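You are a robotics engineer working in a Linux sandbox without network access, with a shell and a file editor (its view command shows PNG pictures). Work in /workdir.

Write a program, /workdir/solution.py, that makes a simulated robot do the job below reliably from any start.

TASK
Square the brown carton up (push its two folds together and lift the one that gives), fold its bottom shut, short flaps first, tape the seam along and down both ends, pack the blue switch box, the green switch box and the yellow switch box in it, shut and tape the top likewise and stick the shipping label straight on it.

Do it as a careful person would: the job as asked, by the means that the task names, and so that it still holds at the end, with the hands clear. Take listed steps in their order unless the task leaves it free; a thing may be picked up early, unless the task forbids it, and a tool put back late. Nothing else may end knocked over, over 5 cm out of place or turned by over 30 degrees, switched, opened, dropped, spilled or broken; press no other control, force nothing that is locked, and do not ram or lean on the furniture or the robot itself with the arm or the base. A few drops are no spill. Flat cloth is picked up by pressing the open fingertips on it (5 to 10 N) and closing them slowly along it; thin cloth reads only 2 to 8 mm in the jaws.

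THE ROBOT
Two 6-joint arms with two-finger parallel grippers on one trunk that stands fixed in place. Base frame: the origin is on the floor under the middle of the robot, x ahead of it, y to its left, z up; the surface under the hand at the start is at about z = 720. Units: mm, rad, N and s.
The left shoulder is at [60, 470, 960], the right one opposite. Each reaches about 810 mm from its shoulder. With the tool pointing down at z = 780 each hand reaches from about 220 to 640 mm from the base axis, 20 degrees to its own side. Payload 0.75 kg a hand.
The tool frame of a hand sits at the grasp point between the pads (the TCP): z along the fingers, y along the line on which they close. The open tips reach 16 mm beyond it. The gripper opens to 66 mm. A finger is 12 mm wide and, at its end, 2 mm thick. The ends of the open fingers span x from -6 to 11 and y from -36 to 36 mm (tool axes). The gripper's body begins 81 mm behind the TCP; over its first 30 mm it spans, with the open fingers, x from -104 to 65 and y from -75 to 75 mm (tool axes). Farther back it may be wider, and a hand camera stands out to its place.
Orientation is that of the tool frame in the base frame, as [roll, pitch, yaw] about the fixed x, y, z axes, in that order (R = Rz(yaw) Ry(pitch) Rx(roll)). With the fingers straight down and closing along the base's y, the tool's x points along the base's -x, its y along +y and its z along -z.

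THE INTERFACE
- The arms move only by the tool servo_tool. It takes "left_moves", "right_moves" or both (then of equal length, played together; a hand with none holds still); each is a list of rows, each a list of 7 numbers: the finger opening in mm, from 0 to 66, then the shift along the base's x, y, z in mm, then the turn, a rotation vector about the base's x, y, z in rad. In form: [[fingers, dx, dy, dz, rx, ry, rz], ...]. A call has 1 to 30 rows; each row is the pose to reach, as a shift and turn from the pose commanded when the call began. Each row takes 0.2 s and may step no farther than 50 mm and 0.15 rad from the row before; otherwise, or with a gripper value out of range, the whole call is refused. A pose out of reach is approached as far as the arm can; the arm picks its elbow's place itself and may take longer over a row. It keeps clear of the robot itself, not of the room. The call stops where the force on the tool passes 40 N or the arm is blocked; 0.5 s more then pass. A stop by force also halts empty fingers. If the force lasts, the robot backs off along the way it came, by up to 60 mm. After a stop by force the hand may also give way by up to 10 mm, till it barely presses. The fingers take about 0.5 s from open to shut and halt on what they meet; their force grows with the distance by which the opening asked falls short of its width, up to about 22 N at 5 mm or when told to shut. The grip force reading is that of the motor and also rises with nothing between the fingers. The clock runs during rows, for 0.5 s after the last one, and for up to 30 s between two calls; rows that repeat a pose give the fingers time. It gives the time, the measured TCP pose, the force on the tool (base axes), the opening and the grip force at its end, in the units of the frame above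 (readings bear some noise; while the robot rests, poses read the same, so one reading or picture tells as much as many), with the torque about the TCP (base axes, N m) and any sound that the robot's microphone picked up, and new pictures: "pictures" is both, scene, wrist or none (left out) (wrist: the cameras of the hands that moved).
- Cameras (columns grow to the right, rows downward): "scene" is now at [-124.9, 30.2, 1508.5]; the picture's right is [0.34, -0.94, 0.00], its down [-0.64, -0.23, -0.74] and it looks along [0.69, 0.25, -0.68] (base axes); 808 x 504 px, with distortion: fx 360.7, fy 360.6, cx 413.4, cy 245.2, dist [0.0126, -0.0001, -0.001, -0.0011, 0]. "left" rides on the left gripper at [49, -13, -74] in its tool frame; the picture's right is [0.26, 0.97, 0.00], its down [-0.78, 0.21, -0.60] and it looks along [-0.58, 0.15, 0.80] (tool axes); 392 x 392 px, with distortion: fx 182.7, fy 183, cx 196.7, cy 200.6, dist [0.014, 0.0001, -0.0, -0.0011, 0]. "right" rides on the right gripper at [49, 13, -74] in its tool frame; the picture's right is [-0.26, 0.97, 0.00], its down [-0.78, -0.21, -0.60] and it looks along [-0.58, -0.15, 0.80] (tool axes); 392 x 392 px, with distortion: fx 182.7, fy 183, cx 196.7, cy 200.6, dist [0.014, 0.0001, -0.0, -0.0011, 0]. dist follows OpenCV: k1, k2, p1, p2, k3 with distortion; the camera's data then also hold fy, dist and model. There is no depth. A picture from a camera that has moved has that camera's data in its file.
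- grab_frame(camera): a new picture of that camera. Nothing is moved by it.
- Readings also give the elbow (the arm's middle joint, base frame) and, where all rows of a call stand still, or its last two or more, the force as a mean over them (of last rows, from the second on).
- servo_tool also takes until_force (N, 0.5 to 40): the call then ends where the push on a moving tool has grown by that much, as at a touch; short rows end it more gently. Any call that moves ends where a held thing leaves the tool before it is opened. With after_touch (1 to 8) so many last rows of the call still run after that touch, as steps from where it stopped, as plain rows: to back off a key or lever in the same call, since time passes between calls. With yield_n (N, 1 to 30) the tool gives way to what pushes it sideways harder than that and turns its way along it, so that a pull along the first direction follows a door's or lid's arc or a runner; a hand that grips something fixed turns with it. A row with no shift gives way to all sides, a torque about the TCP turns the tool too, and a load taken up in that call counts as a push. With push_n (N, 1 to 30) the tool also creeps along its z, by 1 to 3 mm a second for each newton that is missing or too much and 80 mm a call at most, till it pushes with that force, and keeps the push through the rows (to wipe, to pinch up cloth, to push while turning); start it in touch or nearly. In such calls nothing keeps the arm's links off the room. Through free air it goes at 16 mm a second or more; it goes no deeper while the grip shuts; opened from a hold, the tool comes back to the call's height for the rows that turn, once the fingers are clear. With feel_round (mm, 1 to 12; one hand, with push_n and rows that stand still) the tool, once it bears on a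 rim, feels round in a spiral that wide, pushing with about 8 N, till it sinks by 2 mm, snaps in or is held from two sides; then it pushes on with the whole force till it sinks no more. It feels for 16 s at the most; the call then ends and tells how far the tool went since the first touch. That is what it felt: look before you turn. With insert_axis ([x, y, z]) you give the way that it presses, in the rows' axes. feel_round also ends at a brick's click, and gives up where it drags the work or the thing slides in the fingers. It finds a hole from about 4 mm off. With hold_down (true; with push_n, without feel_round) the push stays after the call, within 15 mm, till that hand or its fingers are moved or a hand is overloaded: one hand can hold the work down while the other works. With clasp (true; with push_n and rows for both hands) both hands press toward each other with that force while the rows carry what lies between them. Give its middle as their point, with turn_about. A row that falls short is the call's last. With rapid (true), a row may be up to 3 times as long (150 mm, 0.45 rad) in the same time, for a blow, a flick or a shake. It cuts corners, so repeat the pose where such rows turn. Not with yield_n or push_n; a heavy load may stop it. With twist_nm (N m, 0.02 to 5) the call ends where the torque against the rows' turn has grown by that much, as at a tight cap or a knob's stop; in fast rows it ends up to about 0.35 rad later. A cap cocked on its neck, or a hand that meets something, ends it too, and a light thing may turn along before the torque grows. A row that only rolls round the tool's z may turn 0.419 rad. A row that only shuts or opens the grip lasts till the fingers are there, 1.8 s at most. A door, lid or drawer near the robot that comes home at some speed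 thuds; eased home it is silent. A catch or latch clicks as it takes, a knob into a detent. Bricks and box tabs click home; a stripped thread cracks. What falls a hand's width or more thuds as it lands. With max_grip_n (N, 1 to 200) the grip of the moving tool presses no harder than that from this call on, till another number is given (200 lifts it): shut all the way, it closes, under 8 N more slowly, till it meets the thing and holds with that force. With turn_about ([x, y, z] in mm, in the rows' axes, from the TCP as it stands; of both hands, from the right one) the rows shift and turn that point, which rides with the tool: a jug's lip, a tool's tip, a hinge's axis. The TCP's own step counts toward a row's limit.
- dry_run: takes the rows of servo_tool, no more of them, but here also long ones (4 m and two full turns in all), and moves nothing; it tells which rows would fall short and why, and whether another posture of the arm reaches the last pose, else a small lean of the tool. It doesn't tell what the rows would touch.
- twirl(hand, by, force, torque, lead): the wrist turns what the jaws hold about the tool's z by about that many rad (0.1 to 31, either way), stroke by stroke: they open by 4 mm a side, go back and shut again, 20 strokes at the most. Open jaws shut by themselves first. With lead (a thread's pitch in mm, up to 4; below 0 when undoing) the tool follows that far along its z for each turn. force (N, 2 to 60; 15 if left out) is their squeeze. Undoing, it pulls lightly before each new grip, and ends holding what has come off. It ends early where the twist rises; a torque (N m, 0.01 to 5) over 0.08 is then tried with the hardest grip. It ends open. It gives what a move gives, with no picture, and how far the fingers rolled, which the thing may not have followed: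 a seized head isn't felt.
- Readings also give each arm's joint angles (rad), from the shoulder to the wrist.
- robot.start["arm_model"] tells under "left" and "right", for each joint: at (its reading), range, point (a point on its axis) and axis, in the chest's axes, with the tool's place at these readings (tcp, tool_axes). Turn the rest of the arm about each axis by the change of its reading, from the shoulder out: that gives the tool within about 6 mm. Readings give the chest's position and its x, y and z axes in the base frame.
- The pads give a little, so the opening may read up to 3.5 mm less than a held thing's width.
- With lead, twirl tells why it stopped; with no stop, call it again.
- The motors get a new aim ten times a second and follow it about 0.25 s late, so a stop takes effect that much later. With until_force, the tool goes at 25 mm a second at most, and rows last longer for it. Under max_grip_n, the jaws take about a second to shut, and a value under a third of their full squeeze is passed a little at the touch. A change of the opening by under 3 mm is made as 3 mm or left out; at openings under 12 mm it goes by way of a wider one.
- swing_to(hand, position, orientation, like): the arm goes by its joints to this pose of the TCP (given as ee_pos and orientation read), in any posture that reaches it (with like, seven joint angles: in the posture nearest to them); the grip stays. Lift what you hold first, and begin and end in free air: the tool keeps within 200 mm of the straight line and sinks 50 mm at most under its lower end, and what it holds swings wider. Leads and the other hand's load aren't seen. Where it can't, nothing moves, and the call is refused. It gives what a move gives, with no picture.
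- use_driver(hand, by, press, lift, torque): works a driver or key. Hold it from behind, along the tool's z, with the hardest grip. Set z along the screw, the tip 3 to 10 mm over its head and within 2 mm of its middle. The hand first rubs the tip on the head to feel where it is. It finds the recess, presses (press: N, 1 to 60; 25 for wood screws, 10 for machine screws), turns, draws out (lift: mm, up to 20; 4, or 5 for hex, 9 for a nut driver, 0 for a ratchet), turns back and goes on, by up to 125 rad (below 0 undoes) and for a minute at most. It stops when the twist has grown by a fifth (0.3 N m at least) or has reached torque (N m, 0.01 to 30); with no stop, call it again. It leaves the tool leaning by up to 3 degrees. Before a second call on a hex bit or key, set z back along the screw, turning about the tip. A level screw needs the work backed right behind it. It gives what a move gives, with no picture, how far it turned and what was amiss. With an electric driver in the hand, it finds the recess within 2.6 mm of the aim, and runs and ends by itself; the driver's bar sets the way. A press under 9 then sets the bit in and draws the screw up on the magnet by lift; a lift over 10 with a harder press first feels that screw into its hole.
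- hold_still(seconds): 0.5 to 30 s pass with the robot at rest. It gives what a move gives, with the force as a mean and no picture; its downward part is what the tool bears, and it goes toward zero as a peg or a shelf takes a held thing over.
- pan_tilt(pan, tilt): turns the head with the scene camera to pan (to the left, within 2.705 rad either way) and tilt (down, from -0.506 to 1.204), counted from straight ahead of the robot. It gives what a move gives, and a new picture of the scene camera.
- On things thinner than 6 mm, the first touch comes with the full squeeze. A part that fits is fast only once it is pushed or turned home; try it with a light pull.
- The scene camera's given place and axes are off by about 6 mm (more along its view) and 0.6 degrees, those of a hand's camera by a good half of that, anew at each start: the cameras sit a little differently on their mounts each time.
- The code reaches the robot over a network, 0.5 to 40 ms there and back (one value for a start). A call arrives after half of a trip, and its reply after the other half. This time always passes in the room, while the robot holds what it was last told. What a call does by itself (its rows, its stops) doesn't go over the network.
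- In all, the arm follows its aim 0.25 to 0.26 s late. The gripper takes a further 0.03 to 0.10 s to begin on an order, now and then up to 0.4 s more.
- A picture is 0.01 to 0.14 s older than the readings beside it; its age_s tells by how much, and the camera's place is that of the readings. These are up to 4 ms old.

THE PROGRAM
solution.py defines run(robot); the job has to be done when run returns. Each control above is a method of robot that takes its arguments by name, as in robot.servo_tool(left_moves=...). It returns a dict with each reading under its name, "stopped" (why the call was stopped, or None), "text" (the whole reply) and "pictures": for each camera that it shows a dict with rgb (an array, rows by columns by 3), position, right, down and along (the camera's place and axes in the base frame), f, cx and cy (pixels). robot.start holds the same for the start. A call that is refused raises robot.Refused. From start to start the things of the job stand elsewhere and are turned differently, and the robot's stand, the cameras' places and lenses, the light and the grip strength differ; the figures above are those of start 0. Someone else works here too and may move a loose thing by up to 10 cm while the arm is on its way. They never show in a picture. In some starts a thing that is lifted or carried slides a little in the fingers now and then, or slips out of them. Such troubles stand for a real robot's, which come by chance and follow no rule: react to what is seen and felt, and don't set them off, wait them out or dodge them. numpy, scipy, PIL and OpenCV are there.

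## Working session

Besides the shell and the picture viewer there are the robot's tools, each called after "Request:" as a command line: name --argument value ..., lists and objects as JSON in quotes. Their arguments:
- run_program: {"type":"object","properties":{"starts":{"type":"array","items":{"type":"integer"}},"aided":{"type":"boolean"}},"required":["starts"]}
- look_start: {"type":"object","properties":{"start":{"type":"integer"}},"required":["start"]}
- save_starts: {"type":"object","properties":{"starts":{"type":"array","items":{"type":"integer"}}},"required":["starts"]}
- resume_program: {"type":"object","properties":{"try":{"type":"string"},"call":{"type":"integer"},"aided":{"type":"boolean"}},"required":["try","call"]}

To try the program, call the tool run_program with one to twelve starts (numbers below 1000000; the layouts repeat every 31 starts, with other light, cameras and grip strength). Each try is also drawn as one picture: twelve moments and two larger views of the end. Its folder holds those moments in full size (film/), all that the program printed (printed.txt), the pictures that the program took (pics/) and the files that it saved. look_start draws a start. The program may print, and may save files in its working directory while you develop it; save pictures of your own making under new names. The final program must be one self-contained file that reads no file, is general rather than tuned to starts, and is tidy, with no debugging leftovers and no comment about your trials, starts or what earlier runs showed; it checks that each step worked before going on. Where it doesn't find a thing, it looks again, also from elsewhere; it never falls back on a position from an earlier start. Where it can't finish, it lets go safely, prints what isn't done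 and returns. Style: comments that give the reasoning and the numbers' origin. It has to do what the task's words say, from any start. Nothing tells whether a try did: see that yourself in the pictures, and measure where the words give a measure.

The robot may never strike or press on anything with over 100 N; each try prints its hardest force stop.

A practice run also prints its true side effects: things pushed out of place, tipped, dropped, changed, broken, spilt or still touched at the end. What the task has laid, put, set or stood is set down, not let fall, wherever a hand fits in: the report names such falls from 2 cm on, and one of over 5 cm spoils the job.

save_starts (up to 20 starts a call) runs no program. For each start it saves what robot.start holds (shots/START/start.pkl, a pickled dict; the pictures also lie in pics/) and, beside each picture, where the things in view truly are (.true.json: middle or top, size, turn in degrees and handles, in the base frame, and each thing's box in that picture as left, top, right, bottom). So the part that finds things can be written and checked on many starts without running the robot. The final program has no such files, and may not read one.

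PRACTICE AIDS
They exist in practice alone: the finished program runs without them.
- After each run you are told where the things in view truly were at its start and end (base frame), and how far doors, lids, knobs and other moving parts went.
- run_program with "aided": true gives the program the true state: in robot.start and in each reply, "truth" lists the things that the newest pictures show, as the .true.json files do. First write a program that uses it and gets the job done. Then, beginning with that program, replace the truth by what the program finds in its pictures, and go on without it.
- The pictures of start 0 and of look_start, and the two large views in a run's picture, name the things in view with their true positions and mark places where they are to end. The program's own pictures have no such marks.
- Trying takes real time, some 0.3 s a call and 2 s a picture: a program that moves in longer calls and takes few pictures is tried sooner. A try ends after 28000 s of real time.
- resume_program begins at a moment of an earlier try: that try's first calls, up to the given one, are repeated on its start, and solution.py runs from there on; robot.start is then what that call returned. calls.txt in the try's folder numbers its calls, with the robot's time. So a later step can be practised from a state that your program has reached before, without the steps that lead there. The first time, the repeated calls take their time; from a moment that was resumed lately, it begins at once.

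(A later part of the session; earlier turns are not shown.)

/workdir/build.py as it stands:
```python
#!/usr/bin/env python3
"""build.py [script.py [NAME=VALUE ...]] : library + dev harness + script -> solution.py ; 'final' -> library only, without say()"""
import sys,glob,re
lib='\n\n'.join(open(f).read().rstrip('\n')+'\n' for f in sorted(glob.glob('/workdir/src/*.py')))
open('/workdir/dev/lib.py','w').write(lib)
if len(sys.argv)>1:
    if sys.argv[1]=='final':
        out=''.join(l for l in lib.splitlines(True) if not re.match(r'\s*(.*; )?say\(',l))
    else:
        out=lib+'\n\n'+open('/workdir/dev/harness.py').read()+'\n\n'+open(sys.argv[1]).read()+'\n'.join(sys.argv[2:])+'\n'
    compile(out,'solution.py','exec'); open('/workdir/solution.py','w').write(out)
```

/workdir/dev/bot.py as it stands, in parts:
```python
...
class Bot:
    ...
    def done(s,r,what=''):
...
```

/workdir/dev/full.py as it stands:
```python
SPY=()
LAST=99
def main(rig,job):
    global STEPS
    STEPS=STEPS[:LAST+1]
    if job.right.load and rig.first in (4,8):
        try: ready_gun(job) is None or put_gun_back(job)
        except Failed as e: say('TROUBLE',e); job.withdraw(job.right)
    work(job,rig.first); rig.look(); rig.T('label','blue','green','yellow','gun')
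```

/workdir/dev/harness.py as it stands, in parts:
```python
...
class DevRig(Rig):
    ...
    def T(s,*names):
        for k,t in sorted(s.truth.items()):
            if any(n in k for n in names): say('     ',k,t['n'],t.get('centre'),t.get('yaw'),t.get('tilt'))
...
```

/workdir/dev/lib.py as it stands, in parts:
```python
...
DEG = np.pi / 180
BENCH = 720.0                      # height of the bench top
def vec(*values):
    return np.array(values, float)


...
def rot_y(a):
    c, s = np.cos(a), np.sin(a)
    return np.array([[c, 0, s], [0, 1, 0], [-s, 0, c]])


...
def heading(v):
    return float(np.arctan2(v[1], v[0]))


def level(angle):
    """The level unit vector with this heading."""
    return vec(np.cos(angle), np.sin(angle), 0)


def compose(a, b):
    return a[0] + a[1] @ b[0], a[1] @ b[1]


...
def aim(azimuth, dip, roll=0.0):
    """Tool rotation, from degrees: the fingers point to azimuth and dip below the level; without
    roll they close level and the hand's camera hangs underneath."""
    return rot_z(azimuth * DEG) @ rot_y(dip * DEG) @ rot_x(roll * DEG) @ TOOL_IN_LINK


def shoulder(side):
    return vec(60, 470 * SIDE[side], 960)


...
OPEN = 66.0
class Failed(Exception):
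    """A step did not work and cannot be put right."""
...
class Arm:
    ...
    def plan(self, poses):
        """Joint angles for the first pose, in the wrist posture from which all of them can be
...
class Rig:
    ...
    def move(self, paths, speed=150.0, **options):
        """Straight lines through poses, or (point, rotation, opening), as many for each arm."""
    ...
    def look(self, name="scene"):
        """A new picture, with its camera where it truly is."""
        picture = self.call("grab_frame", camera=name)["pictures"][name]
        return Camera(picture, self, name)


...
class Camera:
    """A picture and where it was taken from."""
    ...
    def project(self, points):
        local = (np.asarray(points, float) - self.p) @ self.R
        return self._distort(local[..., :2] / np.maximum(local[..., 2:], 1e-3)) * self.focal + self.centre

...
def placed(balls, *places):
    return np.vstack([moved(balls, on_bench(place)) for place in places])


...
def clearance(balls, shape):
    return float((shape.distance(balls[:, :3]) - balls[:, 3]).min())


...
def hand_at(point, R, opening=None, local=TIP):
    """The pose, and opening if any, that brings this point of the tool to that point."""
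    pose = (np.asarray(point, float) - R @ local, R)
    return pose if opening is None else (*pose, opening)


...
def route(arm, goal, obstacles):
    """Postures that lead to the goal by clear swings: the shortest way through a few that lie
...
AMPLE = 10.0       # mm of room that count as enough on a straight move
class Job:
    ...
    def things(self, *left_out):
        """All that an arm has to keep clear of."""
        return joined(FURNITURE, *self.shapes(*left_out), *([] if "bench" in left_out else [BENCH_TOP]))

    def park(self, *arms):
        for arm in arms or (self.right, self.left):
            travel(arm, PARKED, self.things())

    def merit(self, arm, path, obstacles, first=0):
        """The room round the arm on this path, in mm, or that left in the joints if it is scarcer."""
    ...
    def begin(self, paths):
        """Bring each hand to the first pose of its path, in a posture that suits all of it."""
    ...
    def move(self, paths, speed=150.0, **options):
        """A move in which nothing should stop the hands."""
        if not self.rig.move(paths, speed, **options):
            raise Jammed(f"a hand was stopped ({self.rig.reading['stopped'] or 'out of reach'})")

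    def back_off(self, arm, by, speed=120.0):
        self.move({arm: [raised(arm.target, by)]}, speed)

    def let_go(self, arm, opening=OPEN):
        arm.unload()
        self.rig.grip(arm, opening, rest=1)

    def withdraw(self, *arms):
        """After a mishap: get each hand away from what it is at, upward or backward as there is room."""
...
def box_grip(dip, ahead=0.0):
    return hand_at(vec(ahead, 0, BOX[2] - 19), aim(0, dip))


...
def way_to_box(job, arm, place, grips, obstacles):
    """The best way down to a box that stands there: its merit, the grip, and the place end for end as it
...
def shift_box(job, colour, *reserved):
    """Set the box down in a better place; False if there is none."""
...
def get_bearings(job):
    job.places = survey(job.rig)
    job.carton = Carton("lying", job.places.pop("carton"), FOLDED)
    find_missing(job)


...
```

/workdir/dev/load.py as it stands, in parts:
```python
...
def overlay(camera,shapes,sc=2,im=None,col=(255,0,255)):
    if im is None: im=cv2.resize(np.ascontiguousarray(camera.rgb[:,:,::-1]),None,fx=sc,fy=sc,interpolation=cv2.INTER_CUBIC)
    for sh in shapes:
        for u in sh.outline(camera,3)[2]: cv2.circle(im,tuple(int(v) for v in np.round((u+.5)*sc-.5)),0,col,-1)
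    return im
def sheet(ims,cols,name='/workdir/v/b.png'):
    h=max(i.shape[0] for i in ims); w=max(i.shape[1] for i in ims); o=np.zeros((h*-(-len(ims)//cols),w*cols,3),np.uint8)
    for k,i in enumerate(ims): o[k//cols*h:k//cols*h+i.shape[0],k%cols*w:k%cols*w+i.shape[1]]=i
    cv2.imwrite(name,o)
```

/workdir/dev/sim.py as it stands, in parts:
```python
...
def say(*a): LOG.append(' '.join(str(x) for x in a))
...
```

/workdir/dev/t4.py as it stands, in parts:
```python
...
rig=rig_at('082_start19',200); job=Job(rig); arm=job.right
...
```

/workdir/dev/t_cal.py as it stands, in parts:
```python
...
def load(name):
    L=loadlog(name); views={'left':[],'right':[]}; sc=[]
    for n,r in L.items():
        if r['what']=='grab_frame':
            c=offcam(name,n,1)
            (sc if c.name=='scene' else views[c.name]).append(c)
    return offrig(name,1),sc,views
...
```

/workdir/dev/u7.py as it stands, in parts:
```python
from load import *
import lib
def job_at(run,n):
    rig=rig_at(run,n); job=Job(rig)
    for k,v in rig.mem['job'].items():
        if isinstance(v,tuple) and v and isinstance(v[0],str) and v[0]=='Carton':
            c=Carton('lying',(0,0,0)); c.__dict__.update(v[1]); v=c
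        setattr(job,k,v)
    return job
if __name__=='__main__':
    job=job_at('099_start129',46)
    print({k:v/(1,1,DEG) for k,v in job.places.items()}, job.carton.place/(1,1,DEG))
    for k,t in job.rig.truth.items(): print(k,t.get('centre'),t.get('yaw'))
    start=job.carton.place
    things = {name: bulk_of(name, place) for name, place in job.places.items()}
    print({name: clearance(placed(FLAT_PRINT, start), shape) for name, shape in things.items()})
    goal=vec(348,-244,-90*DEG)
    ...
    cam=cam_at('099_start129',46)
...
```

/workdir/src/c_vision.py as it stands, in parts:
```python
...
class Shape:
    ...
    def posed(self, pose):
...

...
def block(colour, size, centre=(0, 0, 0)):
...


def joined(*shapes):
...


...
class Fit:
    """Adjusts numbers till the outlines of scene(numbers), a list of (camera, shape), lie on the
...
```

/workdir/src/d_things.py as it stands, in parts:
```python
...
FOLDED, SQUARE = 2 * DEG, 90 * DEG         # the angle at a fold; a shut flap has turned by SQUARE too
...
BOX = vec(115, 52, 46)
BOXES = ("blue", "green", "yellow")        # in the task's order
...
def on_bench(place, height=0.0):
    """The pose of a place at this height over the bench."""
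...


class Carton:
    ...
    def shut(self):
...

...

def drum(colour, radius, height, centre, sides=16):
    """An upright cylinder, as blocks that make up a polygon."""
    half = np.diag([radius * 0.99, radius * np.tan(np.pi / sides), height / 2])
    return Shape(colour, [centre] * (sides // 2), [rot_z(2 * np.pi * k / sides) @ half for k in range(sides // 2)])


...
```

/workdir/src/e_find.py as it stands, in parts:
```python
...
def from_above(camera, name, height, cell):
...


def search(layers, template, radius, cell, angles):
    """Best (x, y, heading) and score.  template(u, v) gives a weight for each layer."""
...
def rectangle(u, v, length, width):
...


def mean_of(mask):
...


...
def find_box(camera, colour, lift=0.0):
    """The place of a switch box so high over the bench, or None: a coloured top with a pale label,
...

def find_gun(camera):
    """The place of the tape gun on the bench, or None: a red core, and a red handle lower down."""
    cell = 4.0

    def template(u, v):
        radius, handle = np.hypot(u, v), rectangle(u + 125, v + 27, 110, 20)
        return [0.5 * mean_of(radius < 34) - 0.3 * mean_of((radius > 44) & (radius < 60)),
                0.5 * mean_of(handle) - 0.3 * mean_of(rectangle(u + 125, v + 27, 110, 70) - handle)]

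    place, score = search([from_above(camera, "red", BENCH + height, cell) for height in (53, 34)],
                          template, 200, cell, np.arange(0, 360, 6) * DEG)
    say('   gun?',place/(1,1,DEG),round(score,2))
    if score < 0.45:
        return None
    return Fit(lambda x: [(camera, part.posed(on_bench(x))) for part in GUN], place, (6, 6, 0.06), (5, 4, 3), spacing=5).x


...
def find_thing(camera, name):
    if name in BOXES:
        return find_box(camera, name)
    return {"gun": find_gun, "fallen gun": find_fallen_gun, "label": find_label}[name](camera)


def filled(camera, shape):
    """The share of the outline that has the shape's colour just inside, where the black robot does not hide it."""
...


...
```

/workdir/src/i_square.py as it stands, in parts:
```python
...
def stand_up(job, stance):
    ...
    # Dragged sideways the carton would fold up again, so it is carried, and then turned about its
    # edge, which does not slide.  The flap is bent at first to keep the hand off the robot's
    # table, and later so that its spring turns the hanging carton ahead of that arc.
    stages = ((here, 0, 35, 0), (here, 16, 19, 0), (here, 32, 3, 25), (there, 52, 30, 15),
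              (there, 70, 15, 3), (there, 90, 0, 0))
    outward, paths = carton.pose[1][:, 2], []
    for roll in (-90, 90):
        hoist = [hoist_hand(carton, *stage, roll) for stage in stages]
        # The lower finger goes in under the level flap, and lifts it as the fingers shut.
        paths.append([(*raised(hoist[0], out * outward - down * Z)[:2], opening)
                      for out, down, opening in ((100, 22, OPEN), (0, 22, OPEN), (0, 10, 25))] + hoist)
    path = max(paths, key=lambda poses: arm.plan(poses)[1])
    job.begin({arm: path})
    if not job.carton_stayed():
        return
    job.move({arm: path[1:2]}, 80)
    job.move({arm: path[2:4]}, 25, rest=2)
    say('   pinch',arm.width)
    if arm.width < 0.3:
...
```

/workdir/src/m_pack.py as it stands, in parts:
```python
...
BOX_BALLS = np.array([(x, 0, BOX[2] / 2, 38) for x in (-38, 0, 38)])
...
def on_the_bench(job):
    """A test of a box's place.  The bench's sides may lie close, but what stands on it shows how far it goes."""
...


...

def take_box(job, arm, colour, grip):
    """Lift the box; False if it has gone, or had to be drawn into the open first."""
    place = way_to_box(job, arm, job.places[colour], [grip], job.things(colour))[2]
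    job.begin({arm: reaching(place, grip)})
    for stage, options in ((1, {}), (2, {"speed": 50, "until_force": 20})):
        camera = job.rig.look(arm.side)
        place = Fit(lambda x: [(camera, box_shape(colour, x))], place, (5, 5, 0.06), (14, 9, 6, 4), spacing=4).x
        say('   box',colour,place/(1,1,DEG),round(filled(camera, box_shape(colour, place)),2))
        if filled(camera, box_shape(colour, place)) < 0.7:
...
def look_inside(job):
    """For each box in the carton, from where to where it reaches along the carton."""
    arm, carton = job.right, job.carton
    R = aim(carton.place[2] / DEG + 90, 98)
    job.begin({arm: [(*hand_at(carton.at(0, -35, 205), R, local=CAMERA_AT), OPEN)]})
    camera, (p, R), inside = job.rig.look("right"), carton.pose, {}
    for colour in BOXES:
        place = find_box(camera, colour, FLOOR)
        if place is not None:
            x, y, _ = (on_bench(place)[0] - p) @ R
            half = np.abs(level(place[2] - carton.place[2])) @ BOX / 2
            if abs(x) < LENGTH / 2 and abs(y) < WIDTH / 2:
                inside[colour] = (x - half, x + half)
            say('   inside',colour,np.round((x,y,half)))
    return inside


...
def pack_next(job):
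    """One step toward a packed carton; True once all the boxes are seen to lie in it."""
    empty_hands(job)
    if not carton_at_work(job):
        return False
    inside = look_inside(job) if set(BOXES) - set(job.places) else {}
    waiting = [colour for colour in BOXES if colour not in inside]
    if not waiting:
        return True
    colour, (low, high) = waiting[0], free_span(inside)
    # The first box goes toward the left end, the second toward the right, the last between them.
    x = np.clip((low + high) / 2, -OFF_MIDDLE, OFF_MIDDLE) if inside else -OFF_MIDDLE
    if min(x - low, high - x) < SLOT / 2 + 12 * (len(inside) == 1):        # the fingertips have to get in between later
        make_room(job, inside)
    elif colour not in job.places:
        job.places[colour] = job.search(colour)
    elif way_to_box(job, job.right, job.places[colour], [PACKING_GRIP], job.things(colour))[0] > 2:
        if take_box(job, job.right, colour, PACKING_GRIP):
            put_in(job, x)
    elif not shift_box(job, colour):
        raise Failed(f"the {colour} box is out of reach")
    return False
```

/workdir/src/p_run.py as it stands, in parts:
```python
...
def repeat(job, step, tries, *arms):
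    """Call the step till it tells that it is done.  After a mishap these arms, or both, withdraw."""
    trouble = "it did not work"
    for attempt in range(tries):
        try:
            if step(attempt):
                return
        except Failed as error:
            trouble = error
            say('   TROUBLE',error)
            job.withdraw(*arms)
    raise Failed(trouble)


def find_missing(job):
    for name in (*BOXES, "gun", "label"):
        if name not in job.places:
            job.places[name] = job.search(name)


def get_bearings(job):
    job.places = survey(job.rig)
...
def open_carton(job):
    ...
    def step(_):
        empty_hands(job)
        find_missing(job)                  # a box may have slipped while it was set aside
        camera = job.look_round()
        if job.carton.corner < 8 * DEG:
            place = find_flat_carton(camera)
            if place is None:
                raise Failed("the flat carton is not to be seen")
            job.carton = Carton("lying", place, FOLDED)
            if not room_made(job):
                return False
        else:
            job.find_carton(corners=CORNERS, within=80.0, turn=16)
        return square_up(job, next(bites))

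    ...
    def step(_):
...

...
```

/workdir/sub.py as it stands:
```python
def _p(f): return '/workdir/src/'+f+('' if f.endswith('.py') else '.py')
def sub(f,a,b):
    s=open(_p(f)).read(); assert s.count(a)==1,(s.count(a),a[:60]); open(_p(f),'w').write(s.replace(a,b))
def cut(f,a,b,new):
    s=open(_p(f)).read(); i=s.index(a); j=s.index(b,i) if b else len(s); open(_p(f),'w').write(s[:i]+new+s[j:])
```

```bash
cd /workdir; cat > e.py <<'EOF'
from sub import *
sub('i_square.py','''        # The lower finger goes in under the level flap, and lifts it as the fingers shut.
''','''        run_up = np.clip(hoist[0][0][0] - 200, 55, 100)        # nearer than 200 the arm may meet its own base
        # The lower finger goes in under the level flap, and lifts it as the fingers shut.
''')
sub('i_square.py','in ((100, 22, OPEN), (0, 22, OPEN)','in ((run_up, 22, OPEN), (0, 22, OPEN)')
sub('d_things.py','''def drum(''','''def upended_shape(colour, place):
    return block(colour, (BOX - (3, 1.4, 0.3))[::-1]).posed(on_bench(place, BOX[0] / 2))


def drum(''')
sub('e_find.py','''def find_gun(camera):''','''def find_upended_box(camera, colour):
    """The place of a box that stands on its end, or None.  It stands where its patch in the picture,
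    with the labels filled in, covers both the bench and the height of its top."""
    cell = 3.0
    top, foot = (from_above(camera, colour, BENCH + height, cell) for height in (BOX[0], 0))
    column = np.minimum(*(cv2.morphologyEx(layer, cv2.MORPH_CLOSE, np.ones((17, 17))) for layer in (top, foot)))

    def template(u, v):
        end = mean_of(rectangle(u, v, BOX[2], BOX[2]))
        return [0.5 * end, 0.5 * end - mean_of(rectangle(u, v, 110, 110) - rectangle(u, v, 80, 80))]

    place, score = search([top, column], template, 80, cell, np.arange(0, 90, 15) * DEG)
    say('      upended?',colour,place/(1,1,DEG),round(score,2))
    if score < 0.6:
        return None
    fit = max((Fit(lambda x: [(camera, upended_shape(colour, x))], place + turn * DEG * Z, (8, 8, 0.3), (8, 6, 4, 3), spacing=5)
               for turn in range(0, 180, 30)), key=lambda fit: fit.share)
    say('      ',fit.x/(1,1,DEG),round(fit.share,2),round(filled(camera, upended_shape(colour, fit.x)),2))
    return fit.x if fit.share > 0.5 else None


def find_gun(camera):''')
sub('e_find.py','''    if name in BOXES:
        return find_box(camera, name)
''','''    colour = name.split()[-1]
    if colour in BOXES:
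        return (find_box if name == colour else find_upended_box)(camera, colour)
''')
sub('m_pack.py','''def take_box(job, arm, colour, grip):''','''def tip_over(job, colour):
    """Push a box that stands on its end near its top, toward where there is room for it to lie."""
    place, obstacles, safe, options = job.search("upended " + colour), job.things(), on_the_bench(job), []
    with_box = joined(obstacles, upended_shape(colour, place))
    for arm, quarter, dip in itertools.product(job.rig.arms, range(4), (70, 55, 40, 25)):
        way, R = level(place[2] + quarter * SQUARE), aim(heading(place - shoulder(arm.side)) / DEG, dip)
        # It overbalances once its top has gone 40 mm, and then lies with its middle 82 mm farther on.
        path = [hand_at(on_bench(place, height)[0] + along * way, R, 0.0) for along, height in ((-58, 180), (-58, 95), (28, 100), (28, 180))]
        lying = vec(*(place + 82 * way)[:2], heading(way))
        room = min(job.merit(arm, path, obstacles), job.merit(arm, path[:2], with_box), 3 * AMPLE,
                   clearance(placed(BOX_BALLS, lying), job.things("bench")) + 10, lying[0] - 300)
        options.append((room - 40 * (not safe(lying)), arm, path))
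    room, arm, path = max(options, key=lambda option: option[0])
    say('   tip',colour,place/(1,1,DEG),room,arm.side,path[2][0]-path[1][0],path[0][1][:,2])
    if room < -25:
        raise Failed(f"there is no room to lay the {colour} box down")
    job.begin({arm: path})
    job.move({arm: path[1:2]}, 80)
    job.move({arm: path[2:3]}, 30, rest=2)
    job.move({arm: path[3:]}, 80)


def box_found(job, colour):
    """Look for a box whose place is not known.  One that has slipped may have landed on its end."""
    try:
        job.places[colour] = job.search(colour)
    except Jammed:
        raise
    except Failed:
        tip_over(job, colour)
        job.places[colour] = job.search(colour)


def take_box(job, arm, colour, grip):''')
sub('m_pack.py','def box_found(','def seek_box(')
sub('m_pack.py','''    except Jammed:
        raise
    except Failed:
        tip_over''','''    except Failed:
        tip_over''')
sub('m_pack.py','''        job.places[colour] = job.search(colour)
    elif way_to_box''','''        seek_box(job, colour)
    elif way_to_box''')
sub('p_run.py','''def find_missing(job):
    for name in (*BOXES, "gun", "label"):
        if name not in job.places:
            job.places[name] = job.search(name)


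''','')
sub('p_run.py','''    find_missing(job)


''','''    for name in (*BOXES, "gun", "label"):
        if name not in job.places:
            job.places[name] = job.search(name)


''')
sub('p_run.py','''        find_missing(job)                  # a box may have slipped while it was set aside
''','''        for colour in BOXES:
            if colour not in job.places:   # it has slipped while it was set aside
                seek_box(job, colour)
''')
sub('p_run.py','''    """Call the step till it tells that it is done.  After a mishap these arms, or both, withdraw."""
    trouble = "it did not work"
    for attempt in range(tries):
        try:
            if step(attempt):
                return
        except Failed as error:
            trouble = error
            say('   TROUBLE',error)
            job.withdraw(*arms)
    raise Failed(trouble)
''','''    """Call the step till it tells that it is done, or has failed eight times running.  After a mishap
    these arms, or both, withdraw."""
    trouble, running = "it did not work", 0
    for attempt in range(tries):
        try:
            if step(attempt):
                return
            running = 0
        except Failed as error:
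            trouble, running = error, running + 1
            say('   TROUBLE',error)
            job.withdraw(*arms)
            if running == 8:
                break
    raise Failed(trouble)
''')
EOF
python3 e.py && python3 build.py && sed -n '/^class Camera/,/def map/p' src/c_vision.py | head -50; cat runs/115_start213/pics/379_right.json | head -c 700; cat dev/sim.py | head -70
```

```text
class Camera:
    """A picture and where it was taken from."""

    def __init__(self, picture, rig, name):
        self.name, self.rgb, self.maps = name, picture["rgb"], {}
        self.focal, self.centre = vec(picture["f"], picture["fy"]), vec(picture["cx"], picture["cy"])
        self.lens = np.array(picture["dist"], float)
        u, _, v = np.linalg.svd(np.column_stack([picture["right"], picture["down"], picture["along"]]))
        self.given = (np.array(picture["position"], float), u @ v)
        if name == "scene":
            self.place(rig.head)
        else:
            arm = getattr(rig, name)
            self.joints = arm.read()
            self.in_tool = compose(invert(forward(name, self.joints)), self.given)
            self.place(arm.mount, arm.offset)

    def place(self, error, offset=None):
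        """Put the camera where these errors of its mount and of the arm's joints have it."""
        p, R = self.given if offset is None else self.in_tool
        self.p, self.R = p + error[:3], from_rotvec(error[3:]) @ R
        if offset is not None:
            self.p, self.R = compose(forward(self.name, self.joints + offset), (self.p, self.R))
        return self

    def _distort(self, xy):
        x, y, (k1, k2, p1, p2, k3) = xy[..., 0], xy[..., 1], self.lens
        r2 = np.minimum(x * x + y * y, 9)
        gain = 1 + r2 * (k1 + r2 * (k2 + r2 * k3))
        return np.stack([x * gain + 2 * p1 * x * y + p2 * (r2 + 2 * x * x),
                         y * gain + 2 * p2 * x * y + p1 * (r2 + 2 * y * y)], -1)

    def project(self, points):
        local = (np.asarray(points, float) - self.p) @ self.R
        return self._distort(local[..., :2] / np.maximum(local[..., 2:], 1e-3)) * self.focal + self.centre

    def rays(self, pixels):
        wanted = (np.asarray(pixels, float) - self.centre) / self.focal
        xy = wanted
        for _ in range(4):
            xy = xy + wanted - self._distort(xy)
        return np.concatenate([xy, np.ones_like(xy[..., :1])], -1) @ self.R.T

    def shows(self, pixels, rim=3):
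        size = vec(*self.rgb.shape[1::-1])
        return ((pixels >= rim) & (pixels <= size - 1 - rim)).all(-1)

    def map(self, name):
{"position": [420.1, -329.3, 1063.0], "right": [-0.0533, 0.9986, -0.0081], "down": [0.8641, 0.0502, 0.5009], "along": [0.5005, 0.0197, -0.8655], "f": 182.7, "cx": 196.7, "cy": 200.6, "fy": 183.0, "dist": [0.014, 0.0001, -0.0, -0.0011, 0], "model": "radial", "age_s": 0.036}"""offline: plans the whole job on a layout with a robot that just follows"""
from lay import *
import lib,time,traceback
LOG=[]
def say(*a): LOG.append(' '.join(str(x) for x in a))
lib.say=say
class F: share=0.9
class FakeFit:
    def __init__(s,scene,start,*a,**k): s.x=np.array(start,float); s.share=.9; s.misses=np.zeros(9); s.expected=9
def where():
    fs=[f.name for f in traceback.extract_stack()[:-2] if f.filename.endswith('lib.py')]
    return [f for f in fs if f not in('play','move','swing','grip','<lambda>','<listcomp>','<dictcomp>','back_off','let_go','go','roll','squeeze')]
def fake(s):
    job=layout(s); rig=job.rig; rig.tight={}
    lib.Fit=FakeFit; lib.filled=lambda *a:1.0; lib.refit=lambda c,carton,*a,**k:(carton,F); lib.tape_contrast=lambda *a:1
    lib.gun_in_hand=lambda job,*a:(lib.hold_gun(job.right),np.zeros(4))[1]
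    rig.reading=dict(rig.reading); rig.look=lambda name='scene':None; rig.call=lambda *a,**k:{}
    job.carton_stayed=lambda:True; job.find_carton=lambda *a,**k:job.carton; job.look_round=lambda:job.park(); lib.find_gun=lambda c:job.gun_home
    def play(rows,push=None,rest=0,**k):
        w=where(); key=w[-1] if w[-1] not in('travel',) else None
        for arm,steps in rows.items():
            o=[b for b in rig.arms if b is not arm][0]
            if key:
                for i,(q,op) in enumerate(steps):
                    held=arm.held; arm.held=held[:10] if len(held)==30 else held; b=arm_balls(arm,q,op); arm.held=held; vals={'arms':gap_between(b,arm_balls(o,rows[o][i][0] if o in rows else o.goal,rows[o][i][1] if o in rows else None)),'furn':clearance(b,FURNITURE),'joint':100*joint_room(q)}
                    for n,p in job.places.items():
                        if not(n in key or (n in BOXES and 'box' in key and n==getattr(job,'cur',None))): vals[n]=clearance(b,bulk_of(n,p))
                    for n,v in vals.items(): kk=(key,arm.side[0],n); rig.tight[kk]=min(rig.tight.get(kk,99),v)
            arm.goal,arm.opening=steps[-1]
            rig.reading[arm.side+'_joint angles']=np.insert(arm.goal-arm.offset,2,0).tolist()
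            rig.reading[arm.side+'_grip_width']=max(arm.opening,22 if any('gun' in x for x in w) else 52 if any('box' in x for x in w) else 2)
        if 'run_tape' in w: rig.sounds+=['rip']
        return True
    rig.play=play
    for n in('take_box',):
        def tb(job,arm,colour,grips,_f=ORIG): job.cur=colour; return _f(job,arm,colour,grips)
        lib.take_box=tb
    return job
ORIG=lib.take_box
def report(job,lim=6):
    return ' '.join(f'{k[0]}.{k[1]}.{k[2]}:{v:.0f}' for k,v in job.rig.tight.items() if v<lim)
```

```bash
cd /workdir/dev; cat > t15.py <<'EOF'
from u7 import *
import lib,json
lib.say=lambda *a: print('   ',*a)
class R0: head=np.zeros(6)
def cam(run,f):
    d=f'/workdir/runs/{run}/pics/{f}'
    return Camera(dict(json.load(open(d+'.json')),rgb=cv2.imread(d+'.png')[:,:,::-1].copy()),R0,'scene')
ims=[]
for f in ('364_scene','372_right','376_left','379_right','382_left','385_right'):
    c=cam('115_start213',f); print(f); p=find_upended_box(c,'blue')
    if p is not None:
        im=overlay(c,[upended_shape('blue',p)],3); u=(c.project(on_bench(p,57)[0])*3).astype(int)
        ims.append(im[max(u[1]-150,0):u[1]+150,max(u[0]-150,0):u[0]+150])
sheet(ims,4)
print('absent')
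for s in (212,214,219):
    fs=sorted(glob.glob(f'/workdir/runs/115_start{s}/pics/*_scene.png'))
    c=cam(f'115_start{s}',fs[-1].split('/')[-1][:-4])
    for col in BOXES: find_upended_box(c,col)
EOF
python3 t15.py
```

```text
364_scene
          upended? blue [ 630. -353.    0.] 0.36
372_right
          upended? blue [ 609. -368.    0.] 0.46
376_left
          upended? blue [ 669. -365.    0.] 0.17
379_right
          upended? blue [ 615. -362.    0.] 0.52
382_left
          upended? blue [ 726. -449.    0.] 0.22
385_right
          upended? blue [ 693. -806.    0.] 0.26Traceback (most recent call last):
  File "/workdir/dev/t15.py", line 14, in <module>
    sheet(ims,4)
    ~~~~~^^^^^^^
  File "/workdir/dev/load.py", line 40, in sheet
    h=max(i.shape[0] for i in ims); w=max(i.shape[1] for i in ims); o=np.zeros((h*-(-len(ims)//cols),w*cols,3),np.uint8)
ValueError: max() iterable argument is empty
```

View /workdir/v/b.png

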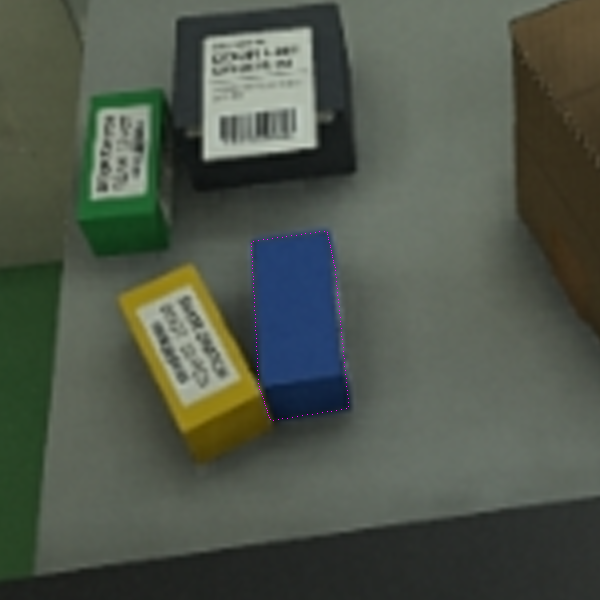

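```bash
cd /workdir; cat > e.py <<'EOF'
from sub import *
sub('e_find.py','''    if score < 0.6:
        return None
    fit = max(''','''    if score < 0.3:
        return None
    fit = max(''')
EOF
python3 e.py && python3 build.py && cd dev && sed -i 's/for s in (212,214,219):/for s in (212,214,215,216,219,220):/' t15.py && python3 t15.py
```

```text
364_scene
          upended? blue [ 630. -353.    0.] 0.36
           [ 647.9 -369.5   94.7] 0.38 0.43
372_right
          upended? blue [ 609. -368.    0.] 0.46
           [ 619.4 -366.3   99.2] 0.51 0.56
376_left
          upended? blue [ 669. -365.    0.] 0.17
379_right
          upended? blue [ 615. -362.    0.] 0.52
           [ 619.6 -364.2   97. ] 0.66 0.68
382_left
          upended? blue [ 726. -449.    0.] 0.22
385_right
          upended? blue [ 693. -806.    0.] 0.26
absent
          upended? blue [ 615. -797.    0.] 0.27
          upended? green [ 147. -821.    0.] 0.43
           [ 151.  -817.5   -1.5] 0.14 1.0
          upended? yellow [ 462. -419.    0.] 0.2
          upended? blue [ 756. -767.    0.] 0.26
          upended? green [264. 538.   0.] 0.36
           [264. 538.   0.] 0.0 1.0
          upended? yellow [ 609. -266.   75.] 0.23
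          upended? blue [ 735. -782.    0.] 0.3
           [ 734.5 -792.3   83.8] 0.16 0.42
          upended? green [258. 538.   0.] 0.35
           [258. 538.   0.] 0.0 1.0
          upended? yellow [ 474. -569.    0.] 0.23
          upended? blue [ 600. -836.    0.] 0.47
           [ 604.3 -820.8   89.7] 0.29 0.98
          upended? green [264. 538.   0.] 0.37
           [264. 538.   0.] 0.0 1.0
          upended? yellow [ 501. -473.    0.] 0.21
          upended? blue [ 768. -791.    0.] 0.29
          upended? green [270. 538.   0.] 0.35
           [270. 538.   0.] 0.0 1.0
          upended? yellow [ 459. -464.   45.] 0.19
          upended? blue [ 753. -806.    0.] 0.31
           [ 763.1 -818.    79.6] 0.22 0.42
          upended? green [252. 538.   0.] 0.36
           [252. 538.   0.] 0.0 1.0
          upended? yellow [ 342. -482.   45.] 0.2
```

View /workdir/v/b.png

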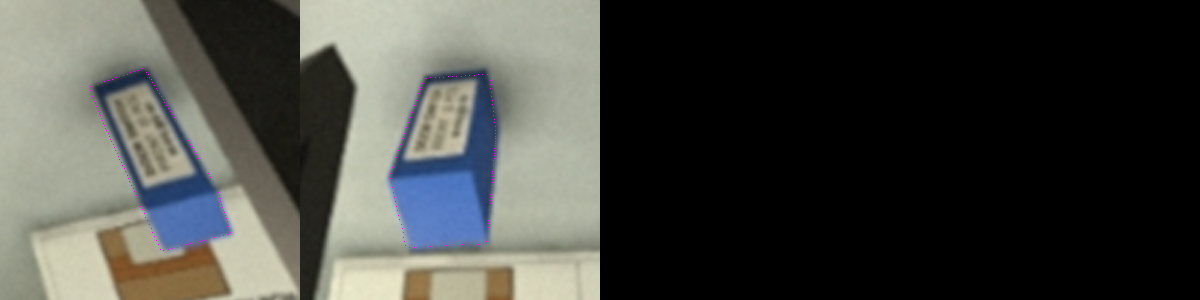

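```bash
cd /workdir; cat > e.py <<'EOF'
from sub import *
sub('e_find.py','return fit.x if fit.share > 0.5 else None','return fit.x if fit.share > 0.45 else None')
EOF
python3 e.py && python3 build.py dev/full.py LAST=6 MAXCALL=430
```

```text
(no output)
```

Request:
run_program --starts '[213,222]' --aided true

```text
start 213: the program ran to its end; ended at 737 s after 380 calls; force stops 0; side effects: none; picture: runs/118_start213/film.png
truly, at the start (base frame, mm): brown carton middle [434.0, -159.0, 722.0], turned -97.0 degrees; blue switch box middle [376.0, 0.0, 743.0], turned -171.0 degrees; brown carton inside top [390.0, -154.0, 803.0], turned -97.0 degrees; green switch box middle [452.0, 116.0, 743.0], turned 156.0 degrees; yellow switch box middle [315.0, 151.0, 743.0], turned -92.0 degrees; shipping label middle [583.0, 50.0, 795.0], turned -96.0 degrees; brown carton left bottom flap middle [351.0, -118.0, 728.0], turned to 0.0 degrees (shut 90.0, open 0.0); brown carton front bottom flap middle [344.0, -148.0, 722.0], turned to 0.0 degrees (shut 90.0, open 0.0); brown carton left wall middle [438.0, -129.0, 728.0], turned to 2.0 degrees (shut 90.0, open 0.0); brown carton back bottom flap middle [323.0, -306.0, 731.0], turned to 0.0 degrees (shut 90.0, open 0.0); brown carton left top flap middle [525.0, -141.0, 728.0], turned to 0.0 degrees (shut 90.0, open 0.0); brown carton front top flap middle [525.0, -171.0, 722.0], turned to 0.0 degrees (shut 90.0, open 0.0); brown carton back wall middle [414.0, -318.0, 731.0], turned to 178.0 degrees (shut 90.0, open 0.0); brown carton back top flap middle [504.0, -330.0, 731.0], turned to 0.0 degrees (shut 90.0, open 0.0); label feeder middle [609.0, 47.0, 757.0], turned -96.0 degrees
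truly, at the end (base frame, mm): brown carton middle [478.0, -153.0, 772.0], turned -68.0 degrees; blue switch box middle [382.0, -100.0, 750.0], turned -159.0 degrees; green switch box middle [442.0, -254.0, 750.0], turned 18.0 degrees; yellow switch box middle [409.0, -178.0, 746.0], turned -158.0 degrees; shipping label middle [583.0, 50.0, 795.0], turned -96.0 degrees; brown carton right top flap middle [444.0, -286.0, 860.0], turned to -0.0 degrees (shut 90.0, open 0.0); brown carton back top flap middle [326.0, -211.0, 864.0], turned to 0.9 degrees (shut 90.0, open 0.0); red tape gun middle [540.0, -568.0, 749.0], turned -6.0 degrees; brown carton right wall middle [444.0, -286.0, 772.0], turned to 91.4 degrees (shut 90.0, open 0.0)
truly, parts that move: brown carton left bottom flap turns from 90 (shut) to 0 (open) degrees: 0 at the start, 0 to 101.6 on the way, 89.7 at the end; brown carton front bottom flap turns from 90 (shut) to 0 (open) degrees: 0 at the start, -0.6 to 90.3 on the way, 90 at the end; brown carton left wall turns from 90 (shut) to 0 (open) degrees: 2 at the start, 2 to 135 on the way, 91.4 at the end; brown carton back bottom flap turns from 90 (shut) to 0 (open) degrees: 0 at the start, -24.7 to 90.3 on the way, 90 at the end; brown carton left top flap turns from 90 (shut) to 0 (open) degrees: 0 at the start, 0 to 0 on the way, 0 at the end; brown carton front top flap turns from 90 (shut) to 0 (open) degrees: 0 at the start, -22.7 to 2.4 on the way, -5.2 at the end; brown carton back wall turns from 90 (shut) to 0 (open) degrees: 178 at the start, 45 to 178 on the way, 88.6 at the end; brown carton back top flap turns from 90 (shut) to 0 (open) degrees: 0 at the start, 0 to 4.3 on the way, 0.9 at the end

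start 222: the program ran to its end; ended at 757 s after 390 calls; force stops 0; side effects: none; picture: runs/118_start222/film.png
truly, at the start (base frame, mm): brown carton middle [304.0, -234.0, 722.0], turned -70.0 degrees; blue switch box middle [323.0, -37.0, 743.0], turned -6.0 degrees; brown carton inside top [262.0, -249.0, 804.0], turned -70.0 degrees; green switch box middle [352.0, 57.0, 743.0], turned -9.0 degrees; yellow switch box middle [353.0, 150.0, 743.0], turned -1.0 degrees; shipping label middle [502.0, 14.0, 795.0], turned -119.0 degrees; brown carton back wall middle [358.0, -384.0, 731.0], turned to 178.0 degrees (shut 90.0, open 0.0); brown carton back top flap middle [444.0, -353.0, 731.0], turned to 0.0 degrees (shut 90.0, open 0.0); label feeder middle [525.0, 1.0, 757.0], turned -119.0 degrees; brown carton back bottom flap middle [272.0, -415.0, 731.0], turned to 0.0 degrees (shut 90.0, open 0.0); brown carton front top flap middle [390.0, -203.0, 722.0], turned to 0.0 degrees (shut 90.0, open 0.0); brown carton left wall middle [294.0, -205.0, 728.0], turned to 2.0 degrees (shut 90.0, open 0.0); brown carton left top flap middle [376.0, -176.0, 728.0], turned to 0.0 degrees (shut 90.0, open 0.0); brown carton front bottom flap middle [218.0, -265.0, 722.0], turned to 0.0 degrees (shut 90.0, open 0.0); brown carton left bottom flap middle [212.0, -235.0, 728.0], turned to 0.0 degrees (shut 90.0, open 0.0); red tape gun middle [476.0, -518.0, 749.0], turned 13.0 degrees
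truly, at the end (base frame, mm): brown carton middle [484.0, -163.0, 772.0], turned -68.0 degrees; blue switch box middle [384.0, -110.0, 750.0], turned -160.0 degrees; green switch box middle [447.0, -264.0, 750.0], turned 19.0 degrees; yellow switch box middle [421.0, -186.0, 746.0], turned 22.0 degrees; shipping label middle [502.0, 14.0, 795.0], turned -119.0 degrees; brown carton right top flap middle [448.0, -295.0, 860.0], turned to -1.3 degrees (shut 90.0, open 0.0); red tape gun middle [480.0, -517.0, 749.0], turned 16.0 degrees; brown carton back top flap middle [330.0, -218.0, 864.0], turned to 1.0 degrees (shut 90.0, open 0.0); brown carton right wall middle [448.0, -295.0, 772.0], turned to 91.6 degrees (shut 90.0, open 0.0)
truly, parts that move: brown carton back wall turns from 90 (shut) to 0 (open) degrees: 178 at the start, 45 to 178 on the way, 88.4 at the end; brown carton back top flap turns from 90 (shut) to 0 (open) degrees: 0 at the start, 0 to 4.1 on the way, 1 at the end; brown carton back bottom flap turns from 90 (shut) to 0 (open) degrees: 0 at the start, -18.7 to 90.3 on the way, 90 at the end; brown carton front top flap turns from 90 (shut) to 0 (open) degrees: 0 at the start, -14.5 to 4.9 on the way, -1.4 at the end; brown carton left wall turns from 90 (shut) to 0 (open) degrees: 2 at the start, 2 to 135 on the way, 91.6 at the end; brown carton left top flap turns from 90 (shut) to 0 (open) degrees: 0 at the start, 0 to 0.3 on the way, 0.2 at the end; brown carton front bottom flap turns from 90 (shut) to 0 (open) degrees: 0 at the start, -0.3 to 90.3 on the way, 90 at the end; brown carton left bottom flap turns from 90 (shut) to 0 (open) degrees: 0 at the start, 0 to 103.4 on the way, 89.7 at the end
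```

```bash
cd /workdir; grep -v "gun?" runs/118_start213/log.txt | sed -n '/STEP 6/,$p' | grep -v "T#" | cut -c1-170 | head -60; echo; grep -v "gun?" runs/118_start222/log.txt | sed -n '/STEP 2/,/STEP 3/p' | cut -c1-150; grep "TROUBLE\|GAVE\|STEP\|!" runs/118_start222/log.txt | cut -c1-170
```

```text
== STEP 6 packing the boxes call 249
     found upright [ 414.9 -201.3  -68.2] corner 90 flaps [ 0.  7. -2.  3.] share 0.86
#253 take_box.begin R 611 -369 856 e -3 1 -1 a0 F -2 -1 0 w66 |  
   box blue [ 600.9 -400.    68.3] 1.0
#255 _next.take_box R 610 -371 781 e -2 1 -1 a0 F 1 -0 1 w66 |  
   box blue [ 599.7 -401.3   67.5] 1.0
#257 _next.take_box R 608 -373 744 e -3 1 -3 a1 F -1 -0 1 w66 |  
#258 _next.take_box R 610 -373 745 e -1 1 -2 a0 F 2 -1 8 w52 |  
#259 e_box.back_off R 611 -374 849 e -1 0 2 a0 F 0 0 -5 w52 |  
#263 ck_next.put_in R 442 -161 766 e -2 -0 -1 a0 F 0 1 -0 w52 |  
   tight 264 pack_next.put_in r furn -7 arms 649 things 140
#264 ck_next.put_in R 442 -162 753 e -2 -1 -1 a0 F -3 -3 4 w52 |  
#265 put_in.let_go R 441 -162 752 e -2 -2 -3 a0 F -2 -1 2 w62 |  
#266 ck_next.put_in R 444 -162 954 e -0 -1 -0 a0 F -0 1 -2 w62 |  
     found upright [ 414.7 -201.4  -68.2] corner 90 flaps [ 0.  8. -2.  2.] share 0.85
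#271 k_inside.begin R 411 -200 931 e -2 2 -2 a0 F 2 2 -0 w66 |  
   inside blue [-21.   8.  27.]
   room 6.052084991009298 110.0 24.0 0
#274 ake_room.begin R 451 -214 933 e 1 -1 2 a0 F 2 2 -1 w0 |  
#276 next.make_room R 450 -214 793 e 0 -1 -1 a0 F -0 0 2 w0 |  
#277 next.make_room R 449 -213 762 e -1 -0 0 a0 F -0 0 2 w0 |  
#278 next.make_room R 439 -178 762 e 4 -4 1 a1 F -2 -4 3 w66 |  
#279 next.make_room R 441 -190 931 e -1 0 -0 a0 F -1 0 -3 w66 |  
     found upright [ 411.2 -188.9  -67.9] corner 90 flaps [ 0.  9. -3.  2.] share 0.85
   inside blue [-70.   6.  33.]
   shift green [460.5 115.4 155.8] ('left', array([340. ,  20. ,  30.3]))
#287 take_box.begin L 460 114 859 e -1 -1 2 a0 F 3 -2 0 w66 |  
   box green [459.5 113.5 155.8] 1.0
#289 t_box.take_box L 460 114 783 e 1 0 1 a0 F 0 -0 1 w66 |  
   box green [459.2 113.4 155.8] 1.0
#291 t_box.take_box L 460 114 747 e 0 0 -0 a0 F 1 -2 1 w66 |  
#292 t_box.take_box L 460 114 747 e 1 0 -0 a0 F 2 -1 5 w51 |  
#293 e_box.back_off L 459 112 849 e 0 -1 2 a1 F 0 -0 -4 w51 |  
#296 x.set_box_down L 339 20 763 e -1 -0 1 a0 F -0 -1 -1 w51 |  
   tight 297 ift_box.set_box_down l furn -15 arms 107 things 99
#297 x.set_box_down L 339 22 747 e -1 2 -0 a1 F -1 4 5 w51 |  
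#298 ox_down.let_go L 340 21 746 e -0 1 -1 a0 F 1 -1 1 w66 |  
#299 _down.back_off L 339 19 837 e -1 -1 -0 a0 F -0 -1 -2 w66 |  
     found upright [ 411.1 -188.5  -67.7] corner 90 flaps [ 0.  9. -3.  2.] share 0.85
   inside blue [-69.   6.  33.]
   box green [343.2  23.2  30.7] 1.0
#309 _next.take_box R 368 39 781 e -1 0 -1 a0 F 0 0 2 w66 |  
   box green [344.5  23.9  30.5] 1.0
#311 _next.take_box R 370 40 746 e -1 0 -1 a0 F -2 -4 2 w66 |  
#312 _next.take_box R 370 40 746 e -1 1 -1 a0 F -2 -4 3 w52 |  
#313 e_box.back_off R 369 39 849 e -1 0 2 a0 F 0 1 -4 w52 |  
#317 ck_next.put_in R 460 -197 766 e -0 0 -1 a0 F 0 -0 -0 w52 |  
   tight 318 pack_next.put_in r furn -7 arms 683 things 165
#318 ck_next.put_in R 458 -198 753 e -2 -1 -1 a1 F -2 -0 4 w52 |  
#319 put_in.let_go R 460 -198 753 e 0 -1 -1 a0 F -0 0 2 w62 |  
#320 ck_next.put_in R 460 -199 954 e -0 -1 -0 a0 F 0 0 -2 w62 |  
     found upright [ 411.1 -188.5  -67.7] corner 90 flaps [ 0. 10. -3.  2.] share 0.85
#325 k_inside.begin R 408 -187 931 e -2 2 -2 a0 F 3 2 0 w66 |  
   inside blue [-69.   6.  33.]
   inside green [22.  5. 27.]
   room -36.280285481128175 -4.538937119210647 -20.40961130016941 0
#328 ake_room.begin R 430 -157 933 e -0 2 1 a0 F 4 3 -0 w0 |  
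#330 next.make_room R 428 -157 793 e -2 1 -0 a1 F 0 -0 1 w0 |  
#331 next.make_room R 428 -157 762 e -2 2 0 a1 F 0 0 2 w0 |  
#332 next.make_room R 431 -161 763 e -0 -0 1 a0 F 2 2 0 w66 |  

== STEP 2 standing it bottom up call 101
   T#102 91 b ? ? 0 -0 t ? ? 0 0 @ 346 -241 804 y-87 t0 
     found lying [ 347.6 -245.9  -87.2] corner 92 flaps [ 0.  1. -4.  4.] share 0.74
   T#105 91 b 0 0 0 -0 t 0 0 0 0 @ 346 -241 804 y-87 t0 
#106 step.stand_up R 257 -252 891 e 0 -1 -0 a0 F -1 -2 0 w66 |  
#107 step.stand_up R 258 -250 915 e 0 0 2 a0 F 1 0 -2 w5 |  
   pinch 5.4
#109 step.stand_up R 497 -171 957 e -0 1 7 a1 F -4 -3 6 w3 |  
   pinch 2.9
#110 step.stand_up R 497 -171 957 e 0 1 7 a1 F 1 0 0 w30 |  
#111 nd_up.back_off R 498 -173 1020 e 1 -1 -0 a0 F -6 -4 -2 w30 |  
   T#113 89 b 0 ? -4 -0 t ? ? ? 0 @ ? y-69 t90 
     found inverted [ 408.3 -203.4  -69.3] corner 88 flaps [ 0. -1. -1.  2.] share 0.93
== STEP 3 folding the bottom shut call 113
== STEP 0 finding the things call 0
== STEP 1 squaring the carton up call 44
== STEP 2 standing it bottom up call 101
== STEP 3 folding the bottom shut call 113
== STEP 4 taping the bottom call 148
   !167 heard: rip
   !171 heard: rip
   !173 heard: rip
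   !175 heard: rip
   !178 heard: rip, rip
   !182 heard: rip, rip
   !183 heard: rip
   !186 heard: rip
   !190 heard: rip
   !192 heard: rip
   !194 heard: snap
== STEP 5 turning the carton over call 218
== STEP 6 packing the boxes call 250
```

```bash
cd /workdir; cat > dev/upend.py <<'EOF'
SPY=()
def main(rig,job):
    get_bearings(job)
    grip=box_grip(108,38)
    merit,arm,colour=max(((way_to_box(job,arm,job.places[c],[grip],job.things(c))[0],arm,c) for arm in rig.arms for c in BOXES),key=lambda o:o[0])
    say('upend',merit,arm.side,colour)
    take_box(job,arm,colour,grip)
    place=job.carried[2]
    def at(h,k):
        p,R=on_bench(place,h); R=R@rot_y(-k*SQUARE)
        return (*compose((p-R@(23*Z),R),grip),0.0)
    job.move({arm:[at(140,0),at(140,0.5),at(120,1),at(70,1)]},100)
    job.move({arm:[at(57,1)]},30,rest=1)
    job.let_go(arm); job.back_off(arm,90); job.park(); rig.look(); rig.T(colour)
    seek_box(job,colour); rig.look(); rig.T(colour); say('now',job.places[colour]/(1,1,DEG))
    shift_box(job,colour); job.park(); rig.look()
EOF
python3 build.py dev/upend.py MAXCALL=140; cd dev; cat > t16.py <<'EOF'
from u7 import *
import lib
lib.say=lambda *a: print('   ',*a)
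for spot in ((628,-362,100),(350,30,60),(420,120,10),(330,200,40)):
    job=job_at('118_start213',251); job.places.pop('blue')
    if spot[1]>100: job.places.pop('green'); job.places.pop('yellow')
    job.search=lambda n: vec(spot[0],spot[1],spot[2]*DEG)
    job.begin=lambda p: print('      route',len(route(*[(a,a.plan(q)[0]) for a,q in p.items()][0],job.things()))); job.move=lambda *a,**k: None
    try: tip_over(job,'blue')
    except Failed as e: print(e)
EOF
python3 t16.py
```

```text
       tip blue [ 628. -362.  100.] 14.27089453436291 right [-14.9  84.7   5. ] [ 0.3  0.1 -0.9]
      route 1
       tip blue [350.  30.  60.] 8.999999999999943 left [-43.  -74.5   5. ] [ 0.2 -0.3 -0.9]
      route 1
       tip blue [420. 120.  10.] 23.46034733837678 left [ 14.9 -84.7   5. ] [ 0.6 -0.6 -0.4]
      route 1
       tip blue [330. 200.  40.] -24.96634074607942 left [ 55.3 -65.9   5. ] [ 0.2 -0.2 -0.9]
      route 1
```

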